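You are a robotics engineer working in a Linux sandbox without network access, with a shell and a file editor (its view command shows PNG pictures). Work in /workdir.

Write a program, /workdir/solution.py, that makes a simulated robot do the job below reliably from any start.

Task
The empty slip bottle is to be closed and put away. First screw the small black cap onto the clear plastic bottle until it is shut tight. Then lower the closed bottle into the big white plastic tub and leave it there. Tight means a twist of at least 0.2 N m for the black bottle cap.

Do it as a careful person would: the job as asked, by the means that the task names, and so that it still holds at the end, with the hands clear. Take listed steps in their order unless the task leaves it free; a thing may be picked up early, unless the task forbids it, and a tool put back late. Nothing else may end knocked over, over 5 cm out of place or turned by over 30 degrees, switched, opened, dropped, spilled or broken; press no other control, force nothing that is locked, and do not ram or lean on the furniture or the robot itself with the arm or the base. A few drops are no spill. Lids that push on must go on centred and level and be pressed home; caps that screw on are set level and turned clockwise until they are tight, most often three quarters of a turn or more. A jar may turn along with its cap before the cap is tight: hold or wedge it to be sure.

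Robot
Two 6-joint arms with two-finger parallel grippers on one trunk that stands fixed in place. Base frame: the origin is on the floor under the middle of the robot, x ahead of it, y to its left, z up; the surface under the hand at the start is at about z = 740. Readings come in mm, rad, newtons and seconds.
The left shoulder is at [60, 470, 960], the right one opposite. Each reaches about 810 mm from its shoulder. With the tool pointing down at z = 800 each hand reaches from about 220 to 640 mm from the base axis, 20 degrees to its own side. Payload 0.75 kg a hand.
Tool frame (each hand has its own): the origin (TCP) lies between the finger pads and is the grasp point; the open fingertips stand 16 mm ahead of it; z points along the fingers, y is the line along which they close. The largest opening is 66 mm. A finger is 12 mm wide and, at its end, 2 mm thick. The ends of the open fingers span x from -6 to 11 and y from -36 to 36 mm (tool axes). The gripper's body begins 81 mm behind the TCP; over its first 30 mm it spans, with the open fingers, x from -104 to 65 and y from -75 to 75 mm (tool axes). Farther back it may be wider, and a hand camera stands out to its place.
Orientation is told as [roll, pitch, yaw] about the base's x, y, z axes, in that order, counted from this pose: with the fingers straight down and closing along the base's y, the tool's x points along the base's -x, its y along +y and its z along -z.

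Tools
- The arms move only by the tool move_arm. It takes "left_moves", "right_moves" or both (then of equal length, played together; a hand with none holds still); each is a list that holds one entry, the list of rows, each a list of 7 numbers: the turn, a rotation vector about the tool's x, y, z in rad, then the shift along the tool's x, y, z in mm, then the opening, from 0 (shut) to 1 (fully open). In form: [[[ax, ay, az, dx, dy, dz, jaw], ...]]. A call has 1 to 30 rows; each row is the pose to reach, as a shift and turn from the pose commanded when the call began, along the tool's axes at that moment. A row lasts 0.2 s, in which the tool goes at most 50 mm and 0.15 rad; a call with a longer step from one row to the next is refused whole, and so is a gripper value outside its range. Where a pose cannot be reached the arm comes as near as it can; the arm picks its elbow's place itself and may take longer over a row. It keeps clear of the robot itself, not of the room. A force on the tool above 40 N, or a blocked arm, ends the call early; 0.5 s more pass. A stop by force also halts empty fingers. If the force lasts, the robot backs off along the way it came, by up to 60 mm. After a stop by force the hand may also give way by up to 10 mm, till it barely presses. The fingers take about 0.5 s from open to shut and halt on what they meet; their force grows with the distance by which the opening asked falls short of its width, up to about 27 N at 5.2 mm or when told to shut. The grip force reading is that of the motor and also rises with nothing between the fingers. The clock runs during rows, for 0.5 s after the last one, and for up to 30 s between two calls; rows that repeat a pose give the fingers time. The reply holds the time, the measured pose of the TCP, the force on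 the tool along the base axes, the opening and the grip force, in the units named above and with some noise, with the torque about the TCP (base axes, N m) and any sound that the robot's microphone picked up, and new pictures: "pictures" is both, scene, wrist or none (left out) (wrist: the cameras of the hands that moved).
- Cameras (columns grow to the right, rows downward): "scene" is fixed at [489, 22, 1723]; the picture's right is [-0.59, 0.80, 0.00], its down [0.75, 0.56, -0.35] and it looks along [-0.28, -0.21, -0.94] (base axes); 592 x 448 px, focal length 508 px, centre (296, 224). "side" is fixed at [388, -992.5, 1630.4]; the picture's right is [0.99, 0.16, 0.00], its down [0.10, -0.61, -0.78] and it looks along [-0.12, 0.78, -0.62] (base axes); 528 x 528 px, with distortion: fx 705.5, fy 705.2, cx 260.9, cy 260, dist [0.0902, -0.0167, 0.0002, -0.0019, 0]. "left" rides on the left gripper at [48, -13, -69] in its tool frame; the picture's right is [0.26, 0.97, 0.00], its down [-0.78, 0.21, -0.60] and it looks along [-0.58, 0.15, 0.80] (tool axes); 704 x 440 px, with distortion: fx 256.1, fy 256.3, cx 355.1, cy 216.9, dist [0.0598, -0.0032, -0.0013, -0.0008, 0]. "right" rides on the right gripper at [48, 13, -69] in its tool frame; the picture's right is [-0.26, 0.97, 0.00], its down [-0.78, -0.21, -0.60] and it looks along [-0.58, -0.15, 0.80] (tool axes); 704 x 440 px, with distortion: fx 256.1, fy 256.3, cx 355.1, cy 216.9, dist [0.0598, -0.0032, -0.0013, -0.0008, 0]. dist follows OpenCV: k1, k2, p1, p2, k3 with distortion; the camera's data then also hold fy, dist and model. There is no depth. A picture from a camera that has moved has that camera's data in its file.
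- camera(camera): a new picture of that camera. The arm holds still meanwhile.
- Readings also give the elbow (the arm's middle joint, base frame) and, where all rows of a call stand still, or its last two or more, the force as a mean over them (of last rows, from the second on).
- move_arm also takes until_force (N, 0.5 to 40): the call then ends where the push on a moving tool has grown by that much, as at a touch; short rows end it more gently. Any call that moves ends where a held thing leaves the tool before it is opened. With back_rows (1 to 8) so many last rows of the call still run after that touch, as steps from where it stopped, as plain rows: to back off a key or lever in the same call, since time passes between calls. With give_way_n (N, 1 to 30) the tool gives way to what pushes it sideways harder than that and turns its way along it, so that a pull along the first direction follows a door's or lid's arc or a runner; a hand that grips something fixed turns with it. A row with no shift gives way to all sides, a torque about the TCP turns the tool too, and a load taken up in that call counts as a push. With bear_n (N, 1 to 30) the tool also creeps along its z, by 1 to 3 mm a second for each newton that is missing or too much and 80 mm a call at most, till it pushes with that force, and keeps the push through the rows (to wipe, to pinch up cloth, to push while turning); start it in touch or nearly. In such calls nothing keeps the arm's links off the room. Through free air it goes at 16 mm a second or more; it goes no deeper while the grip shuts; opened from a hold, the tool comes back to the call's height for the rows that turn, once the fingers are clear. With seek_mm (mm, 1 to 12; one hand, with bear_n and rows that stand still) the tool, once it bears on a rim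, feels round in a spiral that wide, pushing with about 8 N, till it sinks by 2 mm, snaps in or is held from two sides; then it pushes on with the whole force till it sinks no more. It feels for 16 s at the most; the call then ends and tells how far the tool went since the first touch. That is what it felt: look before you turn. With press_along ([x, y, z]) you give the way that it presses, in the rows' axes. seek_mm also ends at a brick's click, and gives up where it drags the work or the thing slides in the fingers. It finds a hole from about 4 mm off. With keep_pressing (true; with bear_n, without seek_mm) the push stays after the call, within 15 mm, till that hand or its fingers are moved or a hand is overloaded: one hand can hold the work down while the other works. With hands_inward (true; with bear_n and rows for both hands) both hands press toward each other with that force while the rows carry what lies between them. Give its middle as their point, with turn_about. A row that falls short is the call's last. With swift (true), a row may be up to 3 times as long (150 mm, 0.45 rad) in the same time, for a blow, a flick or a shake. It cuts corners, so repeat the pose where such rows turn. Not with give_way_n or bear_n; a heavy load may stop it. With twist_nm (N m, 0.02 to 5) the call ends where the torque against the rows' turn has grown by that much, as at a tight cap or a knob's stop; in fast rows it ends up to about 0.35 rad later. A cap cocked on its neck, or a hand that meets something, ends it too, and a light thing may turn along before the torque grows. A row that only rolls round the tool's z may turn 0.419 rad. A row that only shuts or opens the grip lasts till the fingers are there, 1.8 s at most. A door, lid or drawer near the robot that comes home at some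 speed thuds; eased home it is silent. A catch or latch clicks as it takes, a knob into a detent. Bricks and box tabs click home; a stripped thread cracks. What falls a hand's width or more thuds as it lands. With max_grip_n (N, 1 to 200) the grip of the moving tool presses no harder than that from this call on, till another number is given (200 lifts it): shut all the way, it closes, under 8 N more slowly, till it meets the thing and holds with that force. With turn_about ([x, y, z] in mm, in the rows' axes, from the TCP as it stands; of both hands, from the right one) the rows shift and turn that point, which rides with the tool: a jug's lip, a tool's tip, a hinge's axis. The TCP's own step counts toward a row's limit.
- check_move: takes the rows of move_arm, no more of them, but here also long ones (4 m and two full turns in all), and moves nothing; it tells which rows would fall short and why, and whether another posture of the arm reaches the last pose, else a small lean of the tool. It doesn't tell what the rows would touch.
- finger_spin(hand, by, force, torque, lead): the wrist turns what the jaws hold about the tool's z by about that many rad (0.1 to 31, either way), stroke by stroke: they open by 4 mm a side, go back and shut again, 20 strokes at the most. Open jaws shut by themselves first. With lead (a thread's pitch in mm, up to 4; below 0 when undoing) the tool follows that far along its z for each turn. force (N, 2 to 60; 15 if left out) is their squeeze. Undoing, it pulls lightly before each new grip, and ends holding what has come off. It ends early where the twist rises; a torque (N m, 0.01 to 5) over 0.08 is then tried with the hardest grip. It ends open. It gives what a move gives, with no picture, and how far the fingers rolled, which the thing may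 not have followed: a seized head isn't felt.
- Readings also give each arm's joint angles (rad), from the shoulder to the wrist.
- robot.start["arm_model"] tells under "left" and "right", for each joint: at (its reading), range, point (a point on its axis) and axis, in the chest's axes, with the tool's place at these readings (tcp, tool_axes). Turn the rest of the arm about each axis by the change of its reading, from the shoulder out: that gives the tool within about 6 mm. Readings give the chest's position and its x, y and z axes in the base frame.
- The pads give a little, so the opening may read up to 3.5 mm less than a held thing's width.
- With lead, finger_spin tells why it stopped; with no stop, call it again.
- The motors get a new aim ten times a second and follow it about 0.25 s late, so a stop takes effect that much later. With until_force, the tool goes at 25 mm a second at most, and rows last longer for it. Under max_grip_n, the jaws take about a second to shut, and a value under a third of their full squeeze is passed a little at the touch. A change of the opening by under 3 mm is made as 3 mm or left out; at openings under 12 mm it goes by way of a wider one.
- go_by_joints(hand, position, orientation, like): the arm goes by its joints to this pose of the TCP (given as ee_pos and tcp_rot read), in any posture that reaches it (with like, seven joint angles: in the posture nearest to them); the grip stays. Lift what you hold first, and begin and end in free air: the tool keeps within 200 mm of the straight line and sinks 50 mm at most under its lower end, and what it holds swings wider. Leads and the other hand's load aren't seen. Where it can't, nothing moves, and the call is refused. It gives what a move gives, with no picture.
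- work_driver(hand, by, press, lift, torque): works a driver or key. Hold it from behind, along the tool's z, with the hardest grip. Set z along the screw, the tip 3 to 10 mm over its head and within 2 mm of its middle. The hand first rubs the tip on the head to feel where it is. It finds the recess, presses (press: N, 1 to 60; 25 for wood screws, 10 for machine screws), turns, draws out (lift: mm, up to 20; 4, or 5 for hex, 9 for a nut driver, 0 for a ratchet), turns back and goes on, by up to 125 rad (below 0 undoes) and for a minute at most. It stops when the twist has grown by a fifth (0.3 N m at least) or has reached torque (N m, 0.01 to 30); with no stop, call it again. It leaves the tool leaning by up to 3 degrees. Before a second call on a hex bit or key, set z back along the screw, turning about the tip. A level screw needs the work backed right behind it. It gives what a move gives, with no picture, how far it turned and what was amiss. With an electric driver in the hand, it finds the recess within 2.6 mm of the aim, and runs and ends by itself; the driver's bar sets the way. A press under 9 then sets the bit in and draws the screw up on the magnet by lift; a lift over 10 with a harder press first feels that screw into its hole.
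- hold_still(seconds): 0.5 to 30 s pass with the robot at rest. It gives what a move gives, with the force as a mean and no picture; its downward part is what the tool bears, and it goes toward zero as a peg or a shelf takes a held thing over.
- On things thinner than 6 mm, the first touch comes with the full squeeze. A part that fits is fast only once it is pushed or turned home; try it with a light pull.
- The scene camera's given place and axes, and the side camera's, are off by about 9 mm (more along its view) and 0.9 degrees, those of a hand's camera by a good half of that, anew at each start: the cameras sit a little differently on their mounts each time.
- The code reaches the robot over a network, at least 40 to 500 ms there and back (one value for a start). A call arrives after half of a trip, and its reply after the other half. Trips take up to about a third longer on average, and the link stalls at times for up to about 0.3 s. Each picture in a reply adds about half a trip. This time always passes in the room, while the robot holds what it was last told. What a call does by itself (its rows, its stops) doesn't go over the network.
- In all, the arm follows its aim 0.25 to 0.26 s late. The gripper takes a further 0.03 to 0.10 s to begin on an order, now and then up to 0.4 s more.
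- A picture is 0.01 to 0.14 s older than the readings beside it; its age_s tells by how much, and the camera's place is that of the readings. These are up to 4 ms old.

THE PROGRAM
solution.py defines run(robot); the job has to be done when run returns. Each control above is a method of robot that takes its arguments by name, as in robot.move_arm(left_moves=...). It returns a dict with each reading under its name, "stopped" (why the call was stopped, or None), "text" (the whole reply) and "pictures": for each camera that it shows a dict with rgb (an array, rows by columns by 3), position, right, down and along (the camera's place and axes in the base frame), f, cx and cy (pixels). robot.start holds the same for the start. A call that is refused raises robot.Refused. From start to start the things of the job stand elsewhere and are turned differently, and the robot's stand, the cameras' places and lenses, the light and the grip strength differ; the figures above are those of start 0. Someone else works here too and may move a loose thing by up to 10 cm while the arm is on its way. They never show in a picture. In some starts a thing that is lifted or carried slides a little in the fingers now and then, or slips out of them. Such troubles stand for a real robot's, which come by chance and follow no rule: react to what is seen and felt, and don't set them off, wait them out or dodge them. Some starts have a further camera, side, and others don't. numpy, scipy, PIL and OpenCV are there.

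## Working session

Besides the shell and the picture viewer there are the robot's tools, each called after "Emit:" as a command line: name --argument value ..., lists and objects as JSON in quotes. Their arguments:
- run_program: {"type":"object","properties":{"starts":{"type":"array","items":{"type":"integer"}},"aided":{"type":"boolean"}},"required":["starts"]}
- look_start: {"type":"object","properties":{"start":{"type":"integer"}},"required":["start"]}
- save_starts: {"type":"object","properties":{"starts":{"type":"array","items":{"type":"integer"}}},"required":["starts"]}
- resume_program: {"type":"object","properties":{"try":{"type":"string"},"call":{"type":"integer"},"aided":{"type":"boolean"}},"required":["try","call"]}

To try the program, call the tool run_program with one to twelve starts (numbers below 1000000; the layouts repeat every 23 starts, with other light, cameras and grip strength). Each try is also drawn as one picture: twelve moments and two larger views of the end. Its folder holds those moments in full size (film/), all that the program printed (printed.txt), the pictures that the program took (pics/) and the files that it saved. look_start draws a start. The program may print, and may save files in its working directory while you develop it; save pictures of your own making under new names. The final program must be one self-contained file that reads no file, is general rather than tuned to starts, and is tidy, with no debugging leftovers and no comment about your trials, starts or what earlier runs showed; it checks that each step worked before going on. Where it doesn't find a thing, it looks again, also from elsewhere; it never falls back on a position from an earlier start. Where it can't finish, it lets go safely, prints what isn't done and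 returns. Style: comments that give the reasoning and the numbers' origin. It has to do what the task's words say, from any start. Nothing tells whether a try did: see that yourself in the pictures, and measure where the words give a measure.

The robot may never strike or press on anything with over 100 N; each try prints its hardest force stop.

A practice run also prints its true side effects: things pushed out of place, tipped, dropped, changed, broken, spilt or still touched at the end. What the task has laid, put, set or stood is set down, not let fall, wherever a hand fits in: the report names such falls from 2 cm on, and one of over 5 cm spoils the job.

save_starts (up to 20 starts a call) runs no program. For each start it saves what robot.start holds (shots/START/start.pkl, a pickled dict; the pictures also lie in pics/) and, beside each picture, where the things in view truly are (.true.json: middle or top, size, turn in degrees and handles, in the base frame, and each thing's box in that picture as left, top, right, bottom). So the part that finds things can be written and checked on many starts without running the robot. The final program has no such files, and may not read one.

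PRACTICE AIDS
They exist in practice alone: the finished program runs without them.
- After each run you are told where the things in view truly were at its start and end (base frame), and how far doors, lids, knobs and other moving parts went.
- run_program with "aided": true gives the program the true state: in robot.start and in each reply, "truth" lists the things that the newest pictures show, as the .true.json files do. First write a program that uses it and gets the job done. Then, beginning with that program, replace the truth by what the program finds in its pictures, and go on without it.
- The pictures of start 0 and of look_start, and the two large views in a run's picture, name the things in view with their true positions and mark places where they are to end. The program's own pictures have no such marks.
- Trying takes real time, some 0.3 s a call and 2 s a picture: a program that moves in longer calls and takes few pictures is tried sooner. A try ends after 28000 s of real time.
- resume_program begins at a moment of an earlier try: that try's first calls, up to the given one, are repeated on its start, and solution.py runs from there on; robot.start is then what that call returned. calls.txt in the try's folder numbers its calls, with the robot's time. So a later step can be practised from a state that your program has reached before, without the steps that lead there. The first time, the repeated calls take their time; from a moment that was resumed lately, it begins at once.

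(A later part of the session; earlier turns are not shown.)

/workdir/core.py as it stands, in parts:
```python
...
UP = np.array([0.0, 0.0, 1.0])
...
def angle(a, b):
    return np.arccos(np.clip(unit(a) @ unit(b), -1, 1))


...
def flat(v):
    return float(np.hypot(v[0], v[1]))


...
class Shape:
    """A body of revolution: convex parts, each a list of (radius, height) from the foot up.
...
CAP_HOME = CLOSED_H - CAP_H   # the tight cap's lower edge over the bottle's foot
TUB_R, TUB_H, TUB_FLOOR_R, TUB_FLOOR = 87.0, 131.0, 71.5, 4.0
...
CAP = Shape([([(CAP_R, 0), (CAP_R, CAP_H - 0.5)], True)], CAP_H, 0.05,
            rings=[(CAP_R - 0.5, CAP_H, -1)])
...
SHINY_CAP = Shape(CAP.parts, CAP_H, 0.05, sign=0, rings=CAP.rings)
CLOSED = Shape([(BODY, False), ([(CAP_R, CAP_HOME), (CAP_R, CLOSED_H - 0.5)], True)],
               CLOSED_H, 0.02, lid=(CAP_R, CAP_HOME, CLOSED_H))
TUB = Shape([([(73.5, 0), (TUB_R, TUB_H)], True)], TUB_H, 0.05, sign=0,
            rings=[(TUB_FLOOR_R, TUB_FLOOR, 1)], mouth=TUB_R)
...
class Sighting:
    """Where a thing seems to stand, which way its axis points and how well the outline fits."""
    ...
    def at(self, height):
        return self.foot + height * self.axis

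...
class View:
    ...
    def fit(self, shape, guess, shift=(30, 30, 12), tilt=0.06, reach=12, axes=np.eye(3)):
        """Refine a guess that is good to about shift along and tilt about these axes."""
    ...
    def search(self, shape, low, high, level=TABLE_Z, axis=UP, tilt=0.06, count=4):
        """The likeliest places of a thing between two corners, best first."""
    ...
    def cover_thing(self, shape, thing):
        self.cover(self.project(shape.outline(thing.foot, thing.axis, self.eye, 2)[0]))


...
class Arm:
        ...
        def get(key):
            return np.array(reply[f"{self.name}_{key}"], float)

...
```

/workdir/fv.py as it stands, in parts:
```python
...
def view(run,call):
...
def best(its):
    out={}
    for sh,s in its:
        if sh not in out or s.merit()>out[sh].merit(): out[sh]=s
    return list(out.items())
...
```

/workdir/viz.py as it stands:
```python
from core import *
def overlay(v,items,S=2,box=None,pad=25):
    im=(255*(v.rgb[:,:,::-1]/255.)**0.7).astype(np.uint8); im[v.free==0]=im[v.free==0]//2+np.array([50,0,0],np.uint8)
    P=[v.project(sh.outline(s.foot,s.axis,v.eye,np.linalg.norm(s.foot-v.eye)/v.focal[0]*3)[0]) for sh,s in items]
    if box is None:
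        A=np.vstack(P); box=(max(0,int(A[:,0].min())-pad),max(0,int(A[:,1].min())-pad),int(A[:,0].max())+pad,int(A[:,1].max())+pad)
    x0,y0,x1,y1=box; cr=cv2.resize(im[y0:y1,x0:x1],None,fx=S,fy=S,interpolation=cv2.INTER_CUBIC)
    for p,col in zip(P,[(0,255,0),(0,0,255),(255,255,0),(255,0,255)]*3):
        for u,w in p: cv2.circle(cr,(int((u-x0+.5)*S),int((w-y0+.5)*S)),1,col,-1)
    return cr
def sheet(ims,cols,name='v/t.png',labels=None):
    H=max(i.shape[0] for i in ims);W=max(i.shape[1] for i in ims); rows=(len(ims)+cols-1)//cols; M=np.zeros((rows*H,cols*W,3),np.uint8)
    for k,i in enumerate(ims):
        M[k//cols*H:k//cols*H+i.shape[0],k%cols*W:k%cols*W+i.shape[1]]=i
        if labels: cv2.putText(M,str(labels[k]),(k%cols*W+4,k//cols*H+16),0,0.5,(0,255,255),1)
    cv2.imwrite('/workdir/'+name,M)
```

View /workdir/runs/018_start26/film.png

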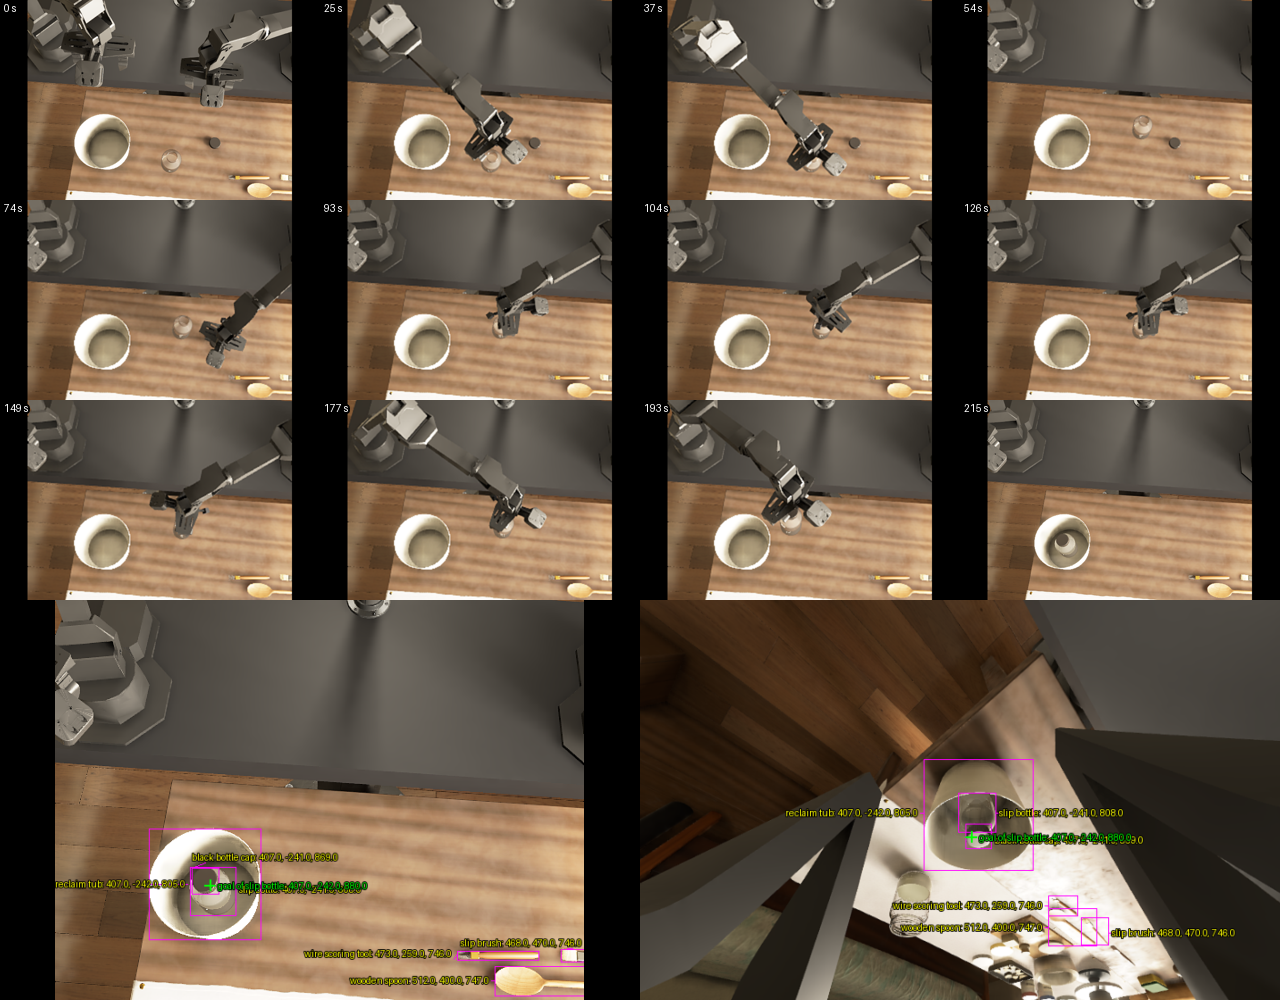

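```bash
cd /workdir && grep -v "^\s*\(fit\|move\|search\|look\)" runs/018_start26/printed.txt | tail -40; cat build.py; cat wrap.py; ls runs/018_start26 | head
```

```text
  [80] roll 1.17 T 0.31 F [ 4.5 -8.4 28.3] tcp [321.9  25.7 875.8] w37.7 rel 47 bot [320.0, 17.0, 804.0] y-68 t0 cap [320.0, 17.0, 864.0] t0
  [81] roll 0.97 T 0.28 F [ 4.2 -7.3 28.8] tcp [322.   25.7 875.8] w37.7 rel 47 bot [320.0, 17.0, 804.0] y-79 t0 cap [320.0, 17.0, 864.0] t0
  [82] bear 29.0 F [-0.7  0.2 28. ] tcp [322.   25.8 875.7]
  [83] roll 0.78 T 0.33 F [ 4.3 -8.4 30. ] tcp [322.2  26.  875.7] w37.7 rel 45 bot [320.0, 18.0, 804.0] y-88 t0 cap [320.0, 18.0, 864.0] t0
  [84] roll 0.58 T 0.24 F [-2.5  4.7 26. ] tcp [322.   26.2 875.7] w37.7 rel 45 bot [320.0, 18.0, 804.0] y-100 t0 cap [320.0, 18.0, 864.0] t0
  [85] roll 0.38 T 0.31 F [ 4.3 -8.8 30. ] tcp [322.1  26.3 875.7] w37.7 rel 45 bot [320.0, 18.0, 804.0] y-111 t0 cap [320.0, 18.0, 864.0] t0
  [86] roll 0.17 T 0.28 F [-6.2  9.6 23.9] tcp [322.1  26.7 875.7] w38.1 rel 45 bot [320.0, 19.0, 804.0] y-123 t0 cap [320.0, 19.0, 864.0] t0
  [87] roll -0.03 T 0.32 F [-1.4  0.1 28.2] tcp [322.1  26.5 875.6] w37.7 rel 45 bot [320.0, 19.0, 804.0] y-134 t0 cap [320.0, 19.0, 864.0] t0
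  [88] bear 31.0 F [ 2.2 -3.2 30.7] tcp [322.1  26.5 875.6]
  [89] roll -0.22 T 0.37 F [ 2.  -5.1 30.5] tcp [322.   26.7 875.6] w37.7 rel 44 bot [320.0, 19.0, 804.0] y-144 t0 cap [320.0, 19.0, 864.0] t0
  [90] roll -0.42 T 0.38 F [ 3.9 -7.9 31.7] tcp [321.8  26.9 875.2] w37.7 rel 43 bot [320.0, 19.0, 804.0] y-154 t0 cap [320.0, 19.0, 864.0] t0
  [91] roll -0.62 T 0.35 F [ 3.3 -4.9 30.5] tcp [321.8  27.1 875.2] w37.7 rel 42 bot [320.0, 19.0, 804.0] y-165 t0 cap [321.0, 19.0, 864.0] t0
  [92] bear 0 F [-1.6  2.4 -0.2] tcp [321.5  26.9 875.7]
  [93] grip l 66.0 -> 66.0 0.1N
  [95] l spot CLO [321.   27.4 741.6] tool [ -1.1  -1.4 163.3] tilt [ 0.2 -0.5] s0.95/1.00 skew [ 1.2 -4.7] tcp [321.9  27.  904.9] rel 42 bot [321.0, 19.0, 804.0] y-166 t0 cap [321.0, 19.0, 865.0] t0
twist 0.28 N m, cap at 118.1 mm, tilt 2.5
[95] t=151.7 stow [] {}
[95] t=151.7 take ['right', 'CLO', 0.09, 0] {}
[95] t=151.7 reach_for ['right', 'CLO', 0.09, 0] {}
  [99] r spot CLO [323.9  12.9 737.1] tool [ 22.6  -7.8 202.8] tilt [0.1 4.9] s0.92/1.00 skew [ 0.1 -2.6] tcp [319.9  21.  941.1] rel 42 bot [321.0, 19.0, 804.0] y-166 t0 cap [321.0, 19.0, 865.0] t0
  [101] r spot CLO [323.8  12.8 737.1] tool [ 10.5   1.7 164.9] tilt [-0.   5.1] s0.91/1.00 skew [ 0.1 -2.7] tcp [323.3   8.3 902.3] rel 42 bot [321.0, 19.0, 804.0] y-166 t0 cap [321.0, 19.0, 865.0] t0
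  [103] r spot CLO [323.8  12.6 738.7] tool [  7.7  -0.2 131. ] tilt [0.1 4.2] s0.82/1.00 skew [ 0.2 -2.4] tcp [323.   10.8 869.9] rel 42 bot [321.0, 19.0, 804.0] y-166 t0 cap [321.0, 19.0, 865.0] t0
  [105] r spot CLO [323.9  12.9 737.8] tool [ 12.1  -0.3 156.1] tilt [0. 5.] s0.91/1.00 skew [ 0.1 -2.6] tcp [323.1  11.7 894.4] rel 42 bot [321.0, 19.0, 804.0] y-166 t0 cap [321.0, 19.0, 865.0] t0
  [107] r spot CLO [323.8  13.  738.8] tool [ 10.2  -0.7 135.9] tilt [0.1 4.5] s0.81/1.00 skew [ 0.2 -2.4] tcp [323.3  12.8 875.1] rel 42 bot [321.0, 19.0, 804.0] y-166 t0 cap [321.0, 19.0, 865.0] t0
  [108] grip r 0 -> 38.8 32.7N
  [110] load CLO tool [ 10.   -0.5 136.9] tilt [0.  4.5] s0.77/0.83 w38.8
  [114] load CLO tool [  9.9  -0.4 135.9] tilt [0.1 4.5] s0.80/0.81 w38.8
  [114] glance [] {'TUB': [405.0, -243.0]}
  [117] load CLO tool [ 11.2  -1.  135.7] tilt [0.4 5. ] s0.80/0.73 w38.8
  [117] r spot TUB [ 405.4 -245.1  739.3] tool [ 14.8   2.3 294.6] tilt [-1.   3.5] s0.53/0.54 skew [-1.2 -2.2] tcp [ 401.1 -244.8 1034.3] rel 42 bot [402.0, -244.0, 965.0] y168 t1 cap [402.0, -242.0, 1025.0] t1
  [119] load CLO tool [ 11.4  -1.5 135.7] tilt [0.6 5.1] s0.81/0.72 w38.8
  [119] r spot TUB [ 407.5 -246.3  737.5] tool [ 23.8  -2.2 281.3] tilt [0.  5.3] s0.47/0.51 skew [-1.6 -2.7] tcp [ 404.3 -246.2 1019.8] rel 42 bot [405.0, -242.0, 950.0] y169 t1 cap [405.0, -243.0, 1011.0] t1
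  [121] load CLO tool [ 10.2  -1.4 135.6] tilt [0.7 4.6] s0.84/0.72 w38.8
[121] t=203.2 set_down [] {}
  [122] sink True miss [2.2 1.5 1.2] F [-1.2 -0.5 17.9]
  [123] bear 0 F [-6.1 -4.6 -2. ] tcp [ 409.9 -245.3  878.9]
  [124] grip r 66.0 -> 65.6 0.1N
final cap 0.91 [  0.2   2.  119. ] 1.2
END cpu 35 sounds []
                                                                                                                                                                                                                                                                                                                                                                                                                                                                                                                                                                                                                                                                                                                                                                                                                                                                                                                                                                                                                                                                                                                                                                                                                                                                                                                                                                                                                                                                                                                                                                                                                                                                                                                                                                                                                                                                                                                                                                                                                                                                                                                                                                       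                                                                                                                                                                                                                                                                                                                                                                                                                                                                                                                                                                                                                                                                                                                                                                                                                                                                                                                                                 
import glob,sys
parts=[open(f).read().strip('\n') for f in sorted(glob.glob('/workdir/src/*.py'))]
txt='\n\n\n'.join(parts)+'\n'
open('/workdir/core.py','w').write(txt)
if len(sys.argv)>1:
    extra='' if sys.argv[1]=='final' else '\n\n'+open(sys.argv[1]).read()
    open('/workdir/solution.py','w').write(txt+extra)
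import sys,time; sys.path.insert(0,'/workdir')
import dev
from dev import *
dev.KEEP=('command','checks','skew','lens','jaw')
SN={SHINY_CAP:'SHI',CAP:'CAP',BOTTLE:'BOT',CLOSED:'CLO',TUB:'TUB'}
_run=run; FITS=[]; LEARN=[]
def trace(r):
    def wrapm(cls,name,after):
        f=getattr(cls,name)
        def g(self,*a,**k):
            try: out=f(self,*a,**k)
            except Exception as e:
                if cls is not Arm: print(f'  !! {name}: {e!r}'[:200])
                raise
            after(self,out,*a,**k); return out
        setattr(cls,name,g)
    n=lambda: r.base+len(r.log)
    def tl(arm,t): 
        i=arm.inward(t); return f'tool {i.foot} tilt {np.degrees(np.cross(-UP,i.axis))[:2]} s{t.score:.2f}/{t.share:.2f}'
    def spot(job,out,arm,view,shape,*a,**k):
        print(f'  [{n()}] {arm.name[0]} spot {SN[shape]}',(f'{out.foot} {tl(arm,out)} skew {np.degrees(rotvec(arm.skew))[:2]}' if out else None),f'tcp {arm.tcp}',rel(r))
    wrapm(Job,'spot',spot)
    wrapm(Load,'look',lambda l,out,**k: print(f'  [{n()}] load {SN[l.shape]} {tl(l.arm,l.now())} w{l.arm.width}'))
    wrapm(Job,'glance',lambda job,out,v: print(f'  [{n()}] glance',out,{SN[k]:job.places[k][:2].round().tolist() for k in v if k in job.places}))
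    wrapm(Job,'survey',lambda job,out: print(f'[{n()}] survey',{SN[k]:v[:2].round().tolist() for k,v in job.places.items()},[(k.split()[-1],t['centre'][:2]) for k,t in r.truth.items() if k.split()[-1] in('bottle','cap','tub')]))
    wrapm(Arm,'calibrate',lambda a,out,v: print(f'  cal {a.name[0]} {a.lens[0]} {a.lens[2]:.2f}'))
    wrapm(Arm,'roll',lambda a,out,by,pace=.4: a.jaw==0 and by>0 and print(f'  [{n()}] roll {a.rolled():.2f} T {a.twist:.2f} F {a.force} tcp {a.tcp} w{a.width}',rel(r)))
    wrapm(Arm,'bear',lambda a,out,f: print(f'  [{n()}] bear {f} F {a.force} tcp {a.tcp}'))
    wrapm(Arm,'sink',lambda a,out,tcp,*x,**k: print(f'  [{n()}] sink {out} miss {a.tcp-tcp} F {a.force}'))
    wrapm(Arm,'grip',lambda a,out,w: print(f'  [{n()}] grip {a.name[0]} {w} -> {a.width} {r.last[a.name+"_grip_force"]}N'))
    for name in('put_aside','take','set_cap','run_down','tighten','stow','set_down','reach_for','put_back'):
        def deco(name):
            f=getattr(Job,name)
            def g(self,*a,**k):
                print(f'[{n()}] t={r.last["clock"]} {name}',[SN.get(x,getattr(x,'name',None)) if isinstance(x,(Shape,Arm)) else np.round(x,2).tolist() for x in a if not callable(x)],k)
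                return f(self,*a,**k)
            setattr(Job,name,g)
        deco(name)
    m0=Arm.move
    def move(self,tcp,axes=None,pace=40,touching=False):
        t0=self.tcp; m0(self,tcp,axes,pace,touching); LEARN.append((n(),self.name,touching,tcp-t0,self.tcp-tcp,self.checks.copy()))
    Arm.move=move
    f0=View.fit
    def fit(self,shape,guess,*a,**k):
        out=f0(self,shape,guess,*a,**k); FITS.append((n(),SN.get(shape,'?'),self.eye.copy(),self.axes.copy(),out.foot,out.axis,out.score,out.share)); return out
    View.fit=fit
    i0=Job.__init__
    def init(self,robot): i0(self,robot); r.arms=self.arms; r.job=self
    Job.__init__=init
def run(robot):
    r=Spy(robot,0); trace(r); t=time.process_time()
    try: _run(r)
    finally:
        r.save(); pickle.dump(FITS,open('fits.pkl','wb')); pickle.dump(LEARN,open('learn.pkl','wb'))
        snd=[(i+1,e[2]['sound']) for i,e in enumerate(r.log) if e[0]!='camera' and e[2].get('sound')]
        print('END cpu',round(time.process_time()-t),'sounds',snd[:6]); print(' '*3000)
calls.txt
film
film.png
fits.pkl
learn.pkl
log.pkl
pics
printed.txt
solution.py
states.pkl
```

```bash
cd /workdir && for d in runs/01[45678]_start*; do echo -n "$d: "; grep "spot TUB" $d/printed.txt | sed -E 's/.* (s[0-9.]+\/[0-9.]+|None).*/\1/' | tr '\n' ' '; echo; done; cat fv.py; cat dev.py
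```

```text
runs/014_start0: s0.63/0.61 s0.67/0.58 s0.65/0.46 s0.67/0.45 
runs/014_start1: s0.63/0.64 s0.67/0.59 s0.66/0.49 s0.73/0.47 
runs/014_start10: s0.62/0.39 s0.58/0.39 s0.55/0.42 None 
runs/014_start12: s0.55/0.50 s0.53/0.52 s0.55/0.41 s0.69/0.43 
runs/014_start13: s0.56/0.55 s0.53/0.55 s0.48/0.50 s0.46/0.49 
runs/014_start2: s0.65/0.37 s0.62/0.44 s0.54/0.44 s0.47/0.53 
runs/014_start4: s0.50/0.45 s0.50/0.44 s0.50/0.45 s0.56/0.43 
runs/014_start5: s0.64/0.52 s0.69/0.50 s0.67/0.42 s0.76/0.42 
runs/014_start6: s0.54/0.55 s0.56/0.54 s0.46/0.50 s0.55/0.47 
runs/014_start7: s0.59/0.63 s0.65/0.60 s0.60/0.49 s0.67/0.48 
runs/014_start8: s0.61/0.65 s0.60/0.61 s0.65/0.50 s0.75/0.50 
runs/014_start9: s0.54/0.54 s0.55/0.52 s0.57/0.40 s0.68/0.42 
runs/015_start10: s0.63/0.40 s0.55/0.45 
runs/015_start11: s0.64/0.52 s0.62/0.51 
runs/015_start14: s0.55/0.49 s0.57/0.47 
runs/015_start15: s0.57/0.62 s0.60/0.57 
runs/015_start16: s0.59/0.45 s0.60/0.44 
runs/015_start17: s0.52/0.51 s0.54/0.51 
runs/015_start19: s0.68/0.26 s0.58/0.38 
runs/015_start20: s0.58/0.44 s0.57/0.44 
runs/015_start21: s0.75/0.31 s0.60/0.41 
runs/015_start22: s0.66/0.51 s0.61/0.48 
runs/015_start23: s0.53/0.57 s0.61/0.55 
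runs/015_start24: s0.69/0.62 s0.69/0.60 
runs/016_start20: 
runs/017_start20: 
runs/017_start25: 
runs/017_start26: 
runs/017_start27: 
runs/017_start28: 
runs/017_start29: 
runs/017_start30: 
runs/017_start31: 
runs/017_start32: 
runs/017_start33: 
runs/017_start34: 
runs/017_start35: 
runs/018_start26: s0.53/0.54 s0.47/0.51 
"""fv.py RUN call ... : overlay fits"""
from core import *
import pickle,sys
from viz import *
SH={'SHI':SHINY_CAP,'CAP':CAP,'BOT':BOTTLE,'CLO':CLOSED,'TUB':TUB}
_c={}
def load(run):
    if run not in _c: _c[run]=(pickle.load(open(f'runs/{run}/log.pkl','rb'))[1],pickle.load(open(f'runs/{run}/fits.pkl','rb')),pickle.load(open(f'runs/{run}/states.pkl','rb')))
    return _c[run]
def view(run,call):
    log,F,(base,st)=load(run); n,kw,rep=log[call-1-base]; h='left' if 'left_moves' in kw else 'right' if 'right_moves' in kw else kw['camera']
    v=View(rep['pictures'][h]); v.rep=rep; v.hand=h; fs=[f for f in F if f[0]==call]; v.truth={t['name'].split()[-1]:t for t in rep.get('truth',[])}
    if h in('left','right'):
        s=st[call-1-base][h]; s2=st[call-base][h]; tcp=np.array(rep[h+'_ee_pos'],float); ax=s['skew']@Rotation.from_euler('xyz',rep[h+'_tcp_rot']).as_matrix()@DOWNWARD
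        v.eye,v.axes=tcp+ax@s2['lens'][0],ax@s2['lens'][1]; v.cover_fingers(tcp,ax,rep[h+'_gripper_width']); v.tcp,v.tool=tcp,ax
    its=[]
    for f in fs:   # bring into this frame
        R=v.axes@f[3].T; its.append((SH[f[1]],Sighting(f[4],f[5],f[6],f[7]).moved(R,v.eye-R@f[2])))
    return v,its
def best(its):
    out={}
    for sh,s in its:
        if sh not in out or s.merit()>out[sh].merit(): out[sh]=s
    return list(out.items())
if __name__=='__main__':
    ims=[];L=[];run=None; S=1; box=(0,0,704,440)
    for a in sys.argv[1:]:
        if 'start' in a: run=a; continue
        if a[0]=='z': S=float(a[1:]); box=(235,0,475,290); continue
        v,its=view(run,int(a)); its=best(its); ims.append(overlay(v,its,S,box)); L.append(f'{run[4:]}:{a} '+' '.join(f'{s.score:.2f}' for _,s in its))
    sheet(ims,max(1,min(len(ims),1450//max(i.shape[1] for i in ims))),labels=L)
import pickle, copy, numpy as np
np.set_printoptions(linewidth=200,suppress=True,precision=1)
KEEP=('command','leads','camera_shift','camera_twist','jaw')
class Spy:
    """logs every call"""
    def __init__(s,robot,verbose=True): s._r=robot; s.start=robot.start; s.Refused=robot.Refused; s.log=[]; s.truth={}; s.last=robot.start; s.verbose=verbose; s.see(robot.start); s.arms=[]; s.states=[]; s.base=0
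    def see(s,rep):
        for t in rep.get('truth',[]): s.truth[t['name']]=t
    def T(s,n):
        for k,t in s.truth.items():
            if k.endswith(n): return np.array(t['centre'])
    def tt(s):
        return ' '.join(f"{k.split()[-1]}{t['centre']} y{t['yaw']:.0f} t{t['tilt']}" for k,t in s.truth.items() if k in('slip bottle','black bottle cap'))
    def state(s): return {a.name:{k:copy.deepcopy(getattr(a,k)) for k in KEEP} for a in s.arms}
    def restore(s,run,call):
        base,st=pickle.load(open(f'/workdir/runs/{run}/states.pkl','rb')); s.base=call
        for a in s.arms:
            for k,v in st[call-base][a.name].items(): setattr(a,k,v)
    def __getattr__(s,n):
        f=getattr(s._r,n)
        def g(**kw):
            s.states.append(s.state())
            rep=f(**kw); s.see(rep)
            if 'clock' in rep: s.last=rep
            s.log.append((n,kw,dict(s.last,**rep)))
            if s.verbose and 'clock' in rep:
                h=kw.get('hand') or ('left' if 'left_moves' in kw else 'right')
                o={k:v for k,v in kw.items() if k not in('left_moves','right_moves','pictures','hand')}
                print(f" [{s.base+len(s.log)}] {rep['clock']} {h[0]} {rep[h+'_ee_pos']} F{rep[h+'_ft_force']} Tz{rep[h+'_torque'][2]} w{rep[h+'_gripper_width']} q7 {rep[h+'_joint angles'][6]} {o or ''} {(rep['stopped'] or '')[:90]} {rep.get('sound','')}"+(' '+rel(s) if s.verbose==2 else ''))
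            return rep
        return g
    def save(s):
        pickle.dump((s.start,s.log),open('log.pkl','wb')); pickle.dump((s.base,s.states+[s.state()]),open('states.pkl','wb'))
def extra(rep):
    return [l for l in rep['text'].split('\n') if not any(l.startswith(p) for p in('left_','right_','chest','clock'))]
def rel(r):
    if 'slip bottle' not in r.truth or 'black bottle cap' not in r.truth: return ''
    b=r.truth['slip bottle']; c=r.truth['black bottle cap']
    return f"rel {(c['yaw']-b['yaw']+180)%360-180:.0f} bot {b['centre']} y{b['yaw']:.0f} t{b['tilt']} cap {c['centre']} t{c['tilt']}"
def rep_(n,f,a): 
    UP=np.array([0,0,1.])
    print(n,f.foot,'tilt',np.degrees(np.cross(UP,f.axis))[:2],f'{f.score:.2f} {f.share:.2f}','in tool',a.axes.T@(f.foot-a.tcp),np.degrees(a.axes.T@np.cross(-a.axes[:,2],f.axis))[:2])
def jt(a):
    p,_,piv,h=a.forward(a.joints)
    return np.c_[np.cross(h,p-piv)/1000,h]@np.r_[a.force,a.torque]
```

```bash
cd /workdir && OMP_NUM_THREADS=1 python3 fv.py 018_start26 117 119 015_start17 $(grep "spot TUB" runs/015_start17/printed.txt | sed -E 's/ *\[([0-9]+)\].*/\1/' | tr '\n' ' ') && cat viz.py
```

```text
from core import *
def overlay(v,items,S=2,box=None,pad=25):
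    im=(255*(v.rgb[:,:,::-1]/255.)**0.7).astype(np.uint8); im[v.free==0]=im[v.free==0]//2+np.array([50,0,0],np.uint8)
    P=[v.project(sh.outline(s.foot,s.axis,v.eye,np.linalg.norm(s.foot-v.eye)/v.focal[0]*3)[0]) for sh,s in items]
    if box is None:
        A=np.vstack(P); box=(max(0,int(A[:,0].min())-pad),max(0,int(A[:,1].min())-pad),int(A[:,0].max())+pad,int(A[:,1].max())+pad)
    x0,y0,x1,y1=box; cr=cv2.resize(im[y0:y1,x0:x1],None,fx=S,fy=S,interpolation=cv2.INTER_CUBIC)
    for p,col in zip(P,[(0,255,0),(0,0,255),(255,255,0),(255,0,255)]*3):
        for u,w in p: cv2.circle(cr,(int((u-x0+.5)*S),int((w-y0+.5)*S)),1,col,-1)
    return cr
def sheet(ims,cols,name='v/t.png',labels=None):
    H=max(i.shape[0] for i in ims);W=max(i.shape[1] for i in ims); rows=(len(ims)+cols-1)//cols; M=np.zeros((rows*H,cols*W,3),np.uint8)
    for k,i in enumerate(ims):
        M[k//cols*H:k//cols*H+i.shape[0],k%cols*W:k%cols*W+i.shape[1]]=i
        if labels: cv2.putText(M,str(labels[k]),(k%cols*W+4,k//cols*H+16),0,0.5,(0,255,255),1)
    cv2.imwrite('/workdir/'+name,M)
```

View /workdir/v/t.png

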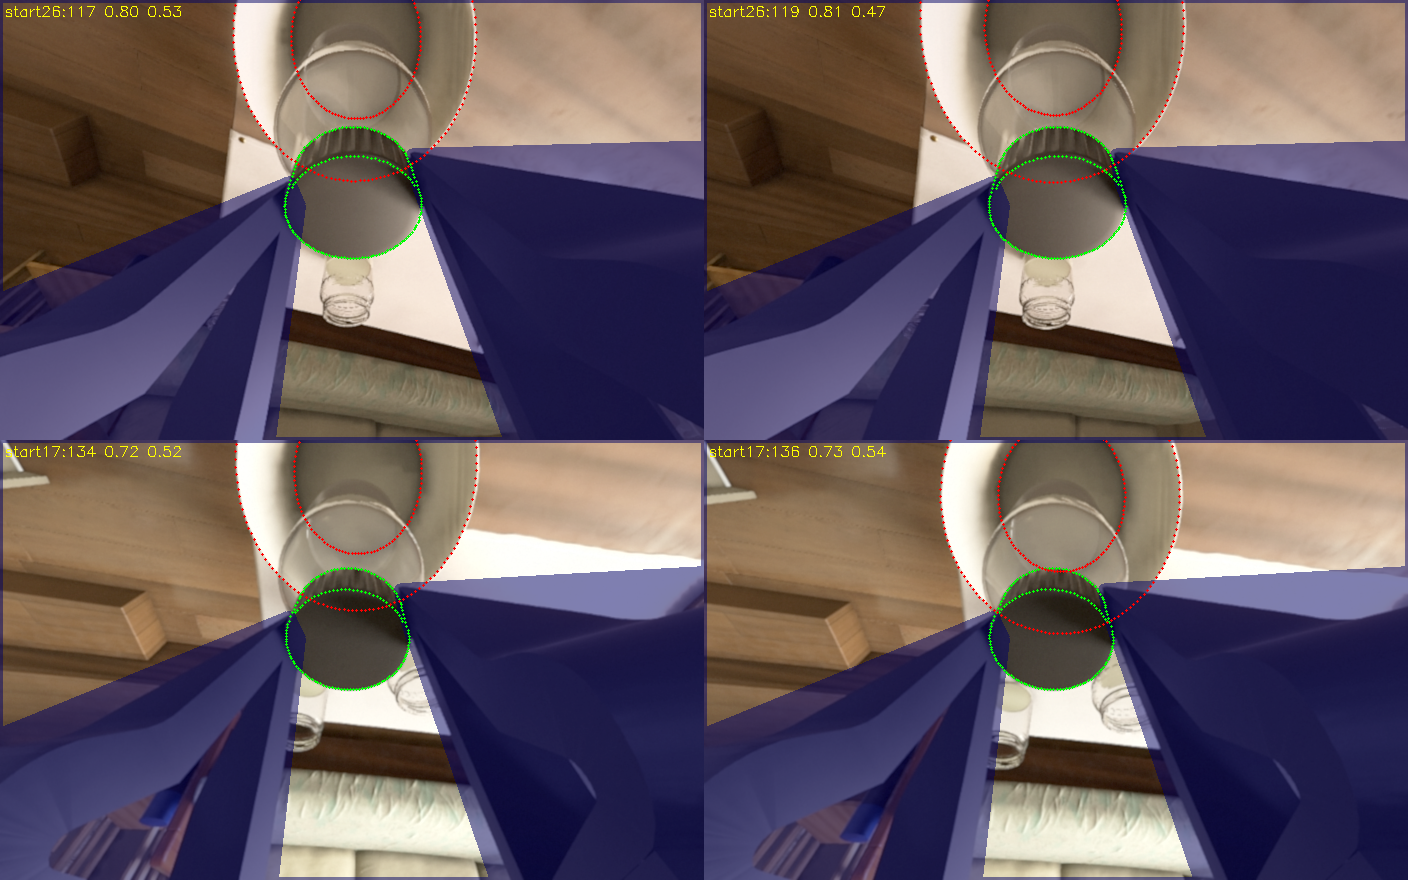

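```bash
cd /workdir && cat > t4.py <<'E'
from fv import *
import glob,re
RIM=Shape(TUB.parts,TUB_H,0.05,sign=0)
for d in sorted(glob.glob('runs/015_start*')+glob.glob('runs/018_start*')):
    run=d[5:]
    for l in open(d+'/printed.txt'):
        if 'spot TUB' not in l: continue
        c=int(re.search(r'\[(\d+)\]',l).group(1))
        v,its=view(run,c); b=dict(best(its))
        cap=b.get(SHINY_CAP) or b.get(CAP) or b.get(CLOSED); tub=b[TUB]
        if CLOSED in b and cap is b[CLOSED]: cap=Sighting(cap.at(CAP_HOME),cap.axis)
        v.cover_thing(CAP,cap)
        out=[]
        for sh in (TUB,RIM):
            f=v.fit(sh,Sighting(tub.foot,UP),shift=(8,8,8),tilt=0.02)
            neg=[]
            for dx,dy in((60,0),(-60,0),(0,60),(0,-60),(100,0),(-100,0),(0,100),(0,-100)):
                g=Sighting(tub.foot+[dx,dy,0],UP); n=v.fit(sh,g,shift=(8,8,8),tilt=0.02)
                if n.share>.25 and flat(n.foot-g.foot)<22: neg.append(n.score)
            out.append(f'{f.score:.2f}/{f.share:.2f} d{(f.foot-tub.foot).round(1)} t{np.degrees(angle(f.axis,tub.axis)):.1f} neg {max(neg,default=0):.2f}')
        print(run,c,*out,sep=' | ')
    _c=__import__('fv')._c; _c.clear()
E
OMP_NUM_THREADS=1 python3 t4.py
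```

```text
015_start10 | 101 | 0.62/0.40 d[-0.1  0.2  0. ] t0.1 neg 0.15 | 0.88/0.51 d[0.  0.2 0.1] t0.2 neg 0.19
015_start10 | 103 | 0.57/0.45 d[ 0.6 -0.2  0. ] t0.5 neg 0.14 | 0.84/0.53 d[-0.5  0.  -0.1] t0.5 neg 0.25
015_start11 | 85 | 0.64/0.52 d[0.  0.  0.1] t0.1 neg 0.34 | 0.78/0.40 d[-2.2 -1.6 -1.3] t1.8 neg 0.32
015_start11 | 87 | 0.62/0.50 d[0.  0.  0.1] t0.0 neg 0.29 | 0.75/0.41 d[-0.   0.4 -0.9] t0.6 neg 0.21
015_start14 | 105 | 0.55/0.49 d[-0.  0. -0.] t0.0 neg 0.22 | 0.83/0.39 d[-1.1  0.8 -0. ] t0.8 neg 0.29
015_start14 | 107 | 0.57/0.47 d[-0.  0. -0.] t0.0 neg 0.25 | 0.82/0.37 d[-0.2  0.3 -0.2] t0.2 neg 0.27
015_start15 | 100 | 0.54/0.62 d[-0.9 -0.6  0.1] t0.6 neg 0.28 | 0.79/0.48 d[ 2.4  0.3 -0.3] t1.4 neg 0.30
015_start15 | 102 | 0.60/0.57 d[-0.  0. -0.] t0.0 neg 0.31 | 0.78/0.44 d[ 1.3 -1.1 -0.2] t1.0 neg 0.39
015_start16 | 100 | 0.59/0.44 d[-0.1  0.1  0. ] t0.1 neg 0.29 | 0.92/0.46 d[-1.7 -1.4 -0.2] t1.6 neg 0.32
015_start16 | 102 | 0.60/0.44 d[ 0.3 -0.2 -0. ] t0.2 neg 0.22 | 0.92/0.43 d[-0.7 -0.8 -0. ] t0.8 neg 0.31
015_start17 | 134 | 0.52/0.52 d[ 0.4 -0.1 -0. ] t0.2 neg 0.34 | 0.82/0.38 d[ 2.  -0.1 -0.4] t1.1 neg 0.44
015_start17 | 136 | 0.54/0.51 d[-0.  0. -0.] t0.0 neg 0.34 | 0.78/0.39 d[ 0.2  0.2 -0.2] t0.2 neg 0.46
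015_start19 | 106 | 0.71/0.25 d[-0.2 -0.2  0.2] t0.1 neg 0.22 | 0.75/0.43 d[-0.2 -0.   0.1] t0.1 neg 0.27
015_start19 | 108 | 0.58/0.38 d[-0. -0. -0.] t0.0 neg 0.24 | 0.80/0.50 d[ 0.  -0.2  0. ] t0.2 neg 0.30
015_start20 | 131 | 0.58/0.45 d[-0. -0. -0.] t0.1 neg 0.28 | 0.91/0.44 d[-4.  -2.5  0. ] t3.0 neg 0.40
015_start20 | 133 | 0.57/0.44 d[ 0.6 -0.2  0. ] t0.4 neg 0.26 | 0.86/0.43 d[-1.3 -1.9  0.1] t1.5 neg 0.37
015_start21 | 127 | 0.75/0.31 d[ 0. -0.  0.] t0.0 neg 0.24 | 0.90/0.46 d[-0.1  0.2  0.1] t0.2 neg 0.26
015_start21 | 129 | 0.60/0.41 d[ 0.  0. -0.] t0.0 neg 0.22 | 0.91/0.48 d[-0.8 -0.3 -0.1] t0.7 neg 0.30
015_start22 | 90 | 0.67/0.51 d[-0. -0. -0.] t0.0 neg 0.26 | 0.74/0.40 d[-0.4 -0.1 -1.7] t0.7 neg 0.32
015_start22 | 92 | 0.61/0.48 d[ 0.  0. -0.] t0.0 neg 0.23 | 0.76/0.36 d[-0.2  0.1 -0.2] t0.1 neg 0.27
015_start23 | 117 | 0.54/0.58 d[0. 0. 0.] t0.0 neg 0.22 | 0.75/0.44 d[ 2.1 -1.2 -0.4] t1.4 neg 0.28
015_start23 | 119 | 0.61/0.55 d[ 0.  0. -0.] t0.1 neg 0.24 | 0.76/0.43 d[ 1.7 -0.3 -0.3] t1.0 neg 0.35
015_start24 | 165 | 0.69/0.62 d[-0.  0. -0.] t0.0 neg 0.20 | 0.95/0.48 d[-0.2  0.2 -0. ] t0.2 neg 0.30
015_start24 | 167 | 0.70/0.60 d[0. 0. 0.] t0.0 neg 0.21 | 0.95/0.45 d[ 0.3  0.6 -0.1] t0.4 neg 0.32
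018_start26 | 117 | 0.53/0.53 d[ 0.  0. -0.] t0.0 neg 0.36 | 0.68/0.41 d[ 0.4 -2.1 -2. ] t1.0 neg 0.35
018_start26 | 119 | 0.48/0.51 d[0.1 0.  0. ] t0.0 neg 0.38 | 0.69/0.39 d[ 1.  -1.  -0.1] t0.8 neg 0.32
```

```bash
cd /workdir && OMP_NUM_THREADS=1 python3 fv.py 015_start19 106 108 015_start21 127 129; grep -E "take|spot TUB" runs/015_start19/printed.txt runs/015_start21/printed.txt | cut -c1-260
```

```text
runs/015_start19/printed.txt:[6] t=6.0 take ['left', 'BOT', 0.09, 0] {}
runs/015_start19/printed.txt:[27] t=62.6 take ['left', 'CAP'] {'roll': np.float64(0.8000000000000029)}
runs/015_start19/printed.txt:[92] t=157.6 take ['right', 'CLO', 0.44, 0] {}
runs/015_start19/printed.txt:  [106] r spot TUB [ 307.  -113.6  738.4] tool [132.4   1.7 265.7] tilt [-0.9 25.6] s0.68/0.26 skew [ 0.5 -1.1] tcp [ 304.6 -112.1 1035.2] rel 159 bot [304.0, -109.0, 966.0] y166 t1 cap [303.0, -109.0, 1026.0] t1
runs/015_start19/printed.txt:  [108] r spot TUB [ 309.7 -110.4  736.9] tool [116.5  -2.3 254.7] tilt [ 0.5 25.4] s0.58/0.38 skew [ 1.  -1.8] tcp [ 305.2 -117.8 1016.9] rel 160 bot [303.0, -115.0, 948.0] y166 t1 cap [304.0, -115.0, 1008.0] t1
runs/015_start21/printed.txt:[6] t=5.9 take ['left', 'CAP'] {'roll': np.float64(-0.8999999999999986)}
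runs/015_start21/printed.txt:[77] t=133.9 take ['left', 'CLO', 0.0, 0] {}
runs/015_start21/printed.txt:[94] t=161.7 take ['right', 'CLO', 0.44, 0] {}
runs/015_start21/printed.txt:[112] t=192.2 take ['right', 'CLO', 0.44, 0] {}
runs/015_start21/printed.txt:  [127] r spot TUB [ 447.  -139.9  738.9] tool [129.7 -10.5 270.2] tilt [ 1.7 25.8] s0.75/0.31 skew [0.1 0.2] tcp [ 441.8 -142.7 1038.8] rel 20 bot [444.0, -140.0, 964.0] y31 t1 cap [445.0, -141.0, 1024.0] t1
runs/015_start21/printed.txt:  [129] r spot TUB [ 444.6 -138.7  739.1] tool [102.5  -6.2 257.4] tilt [ 1.9 20.9] s0.60/0.41 skew [0.5 0.9] tcp [ 447.5 -139.9 1016.2] rel 20 bot [446.0, -143.0, 941.0] y33 t5 cap [449.0, -139.0, 1001.0] t5
```

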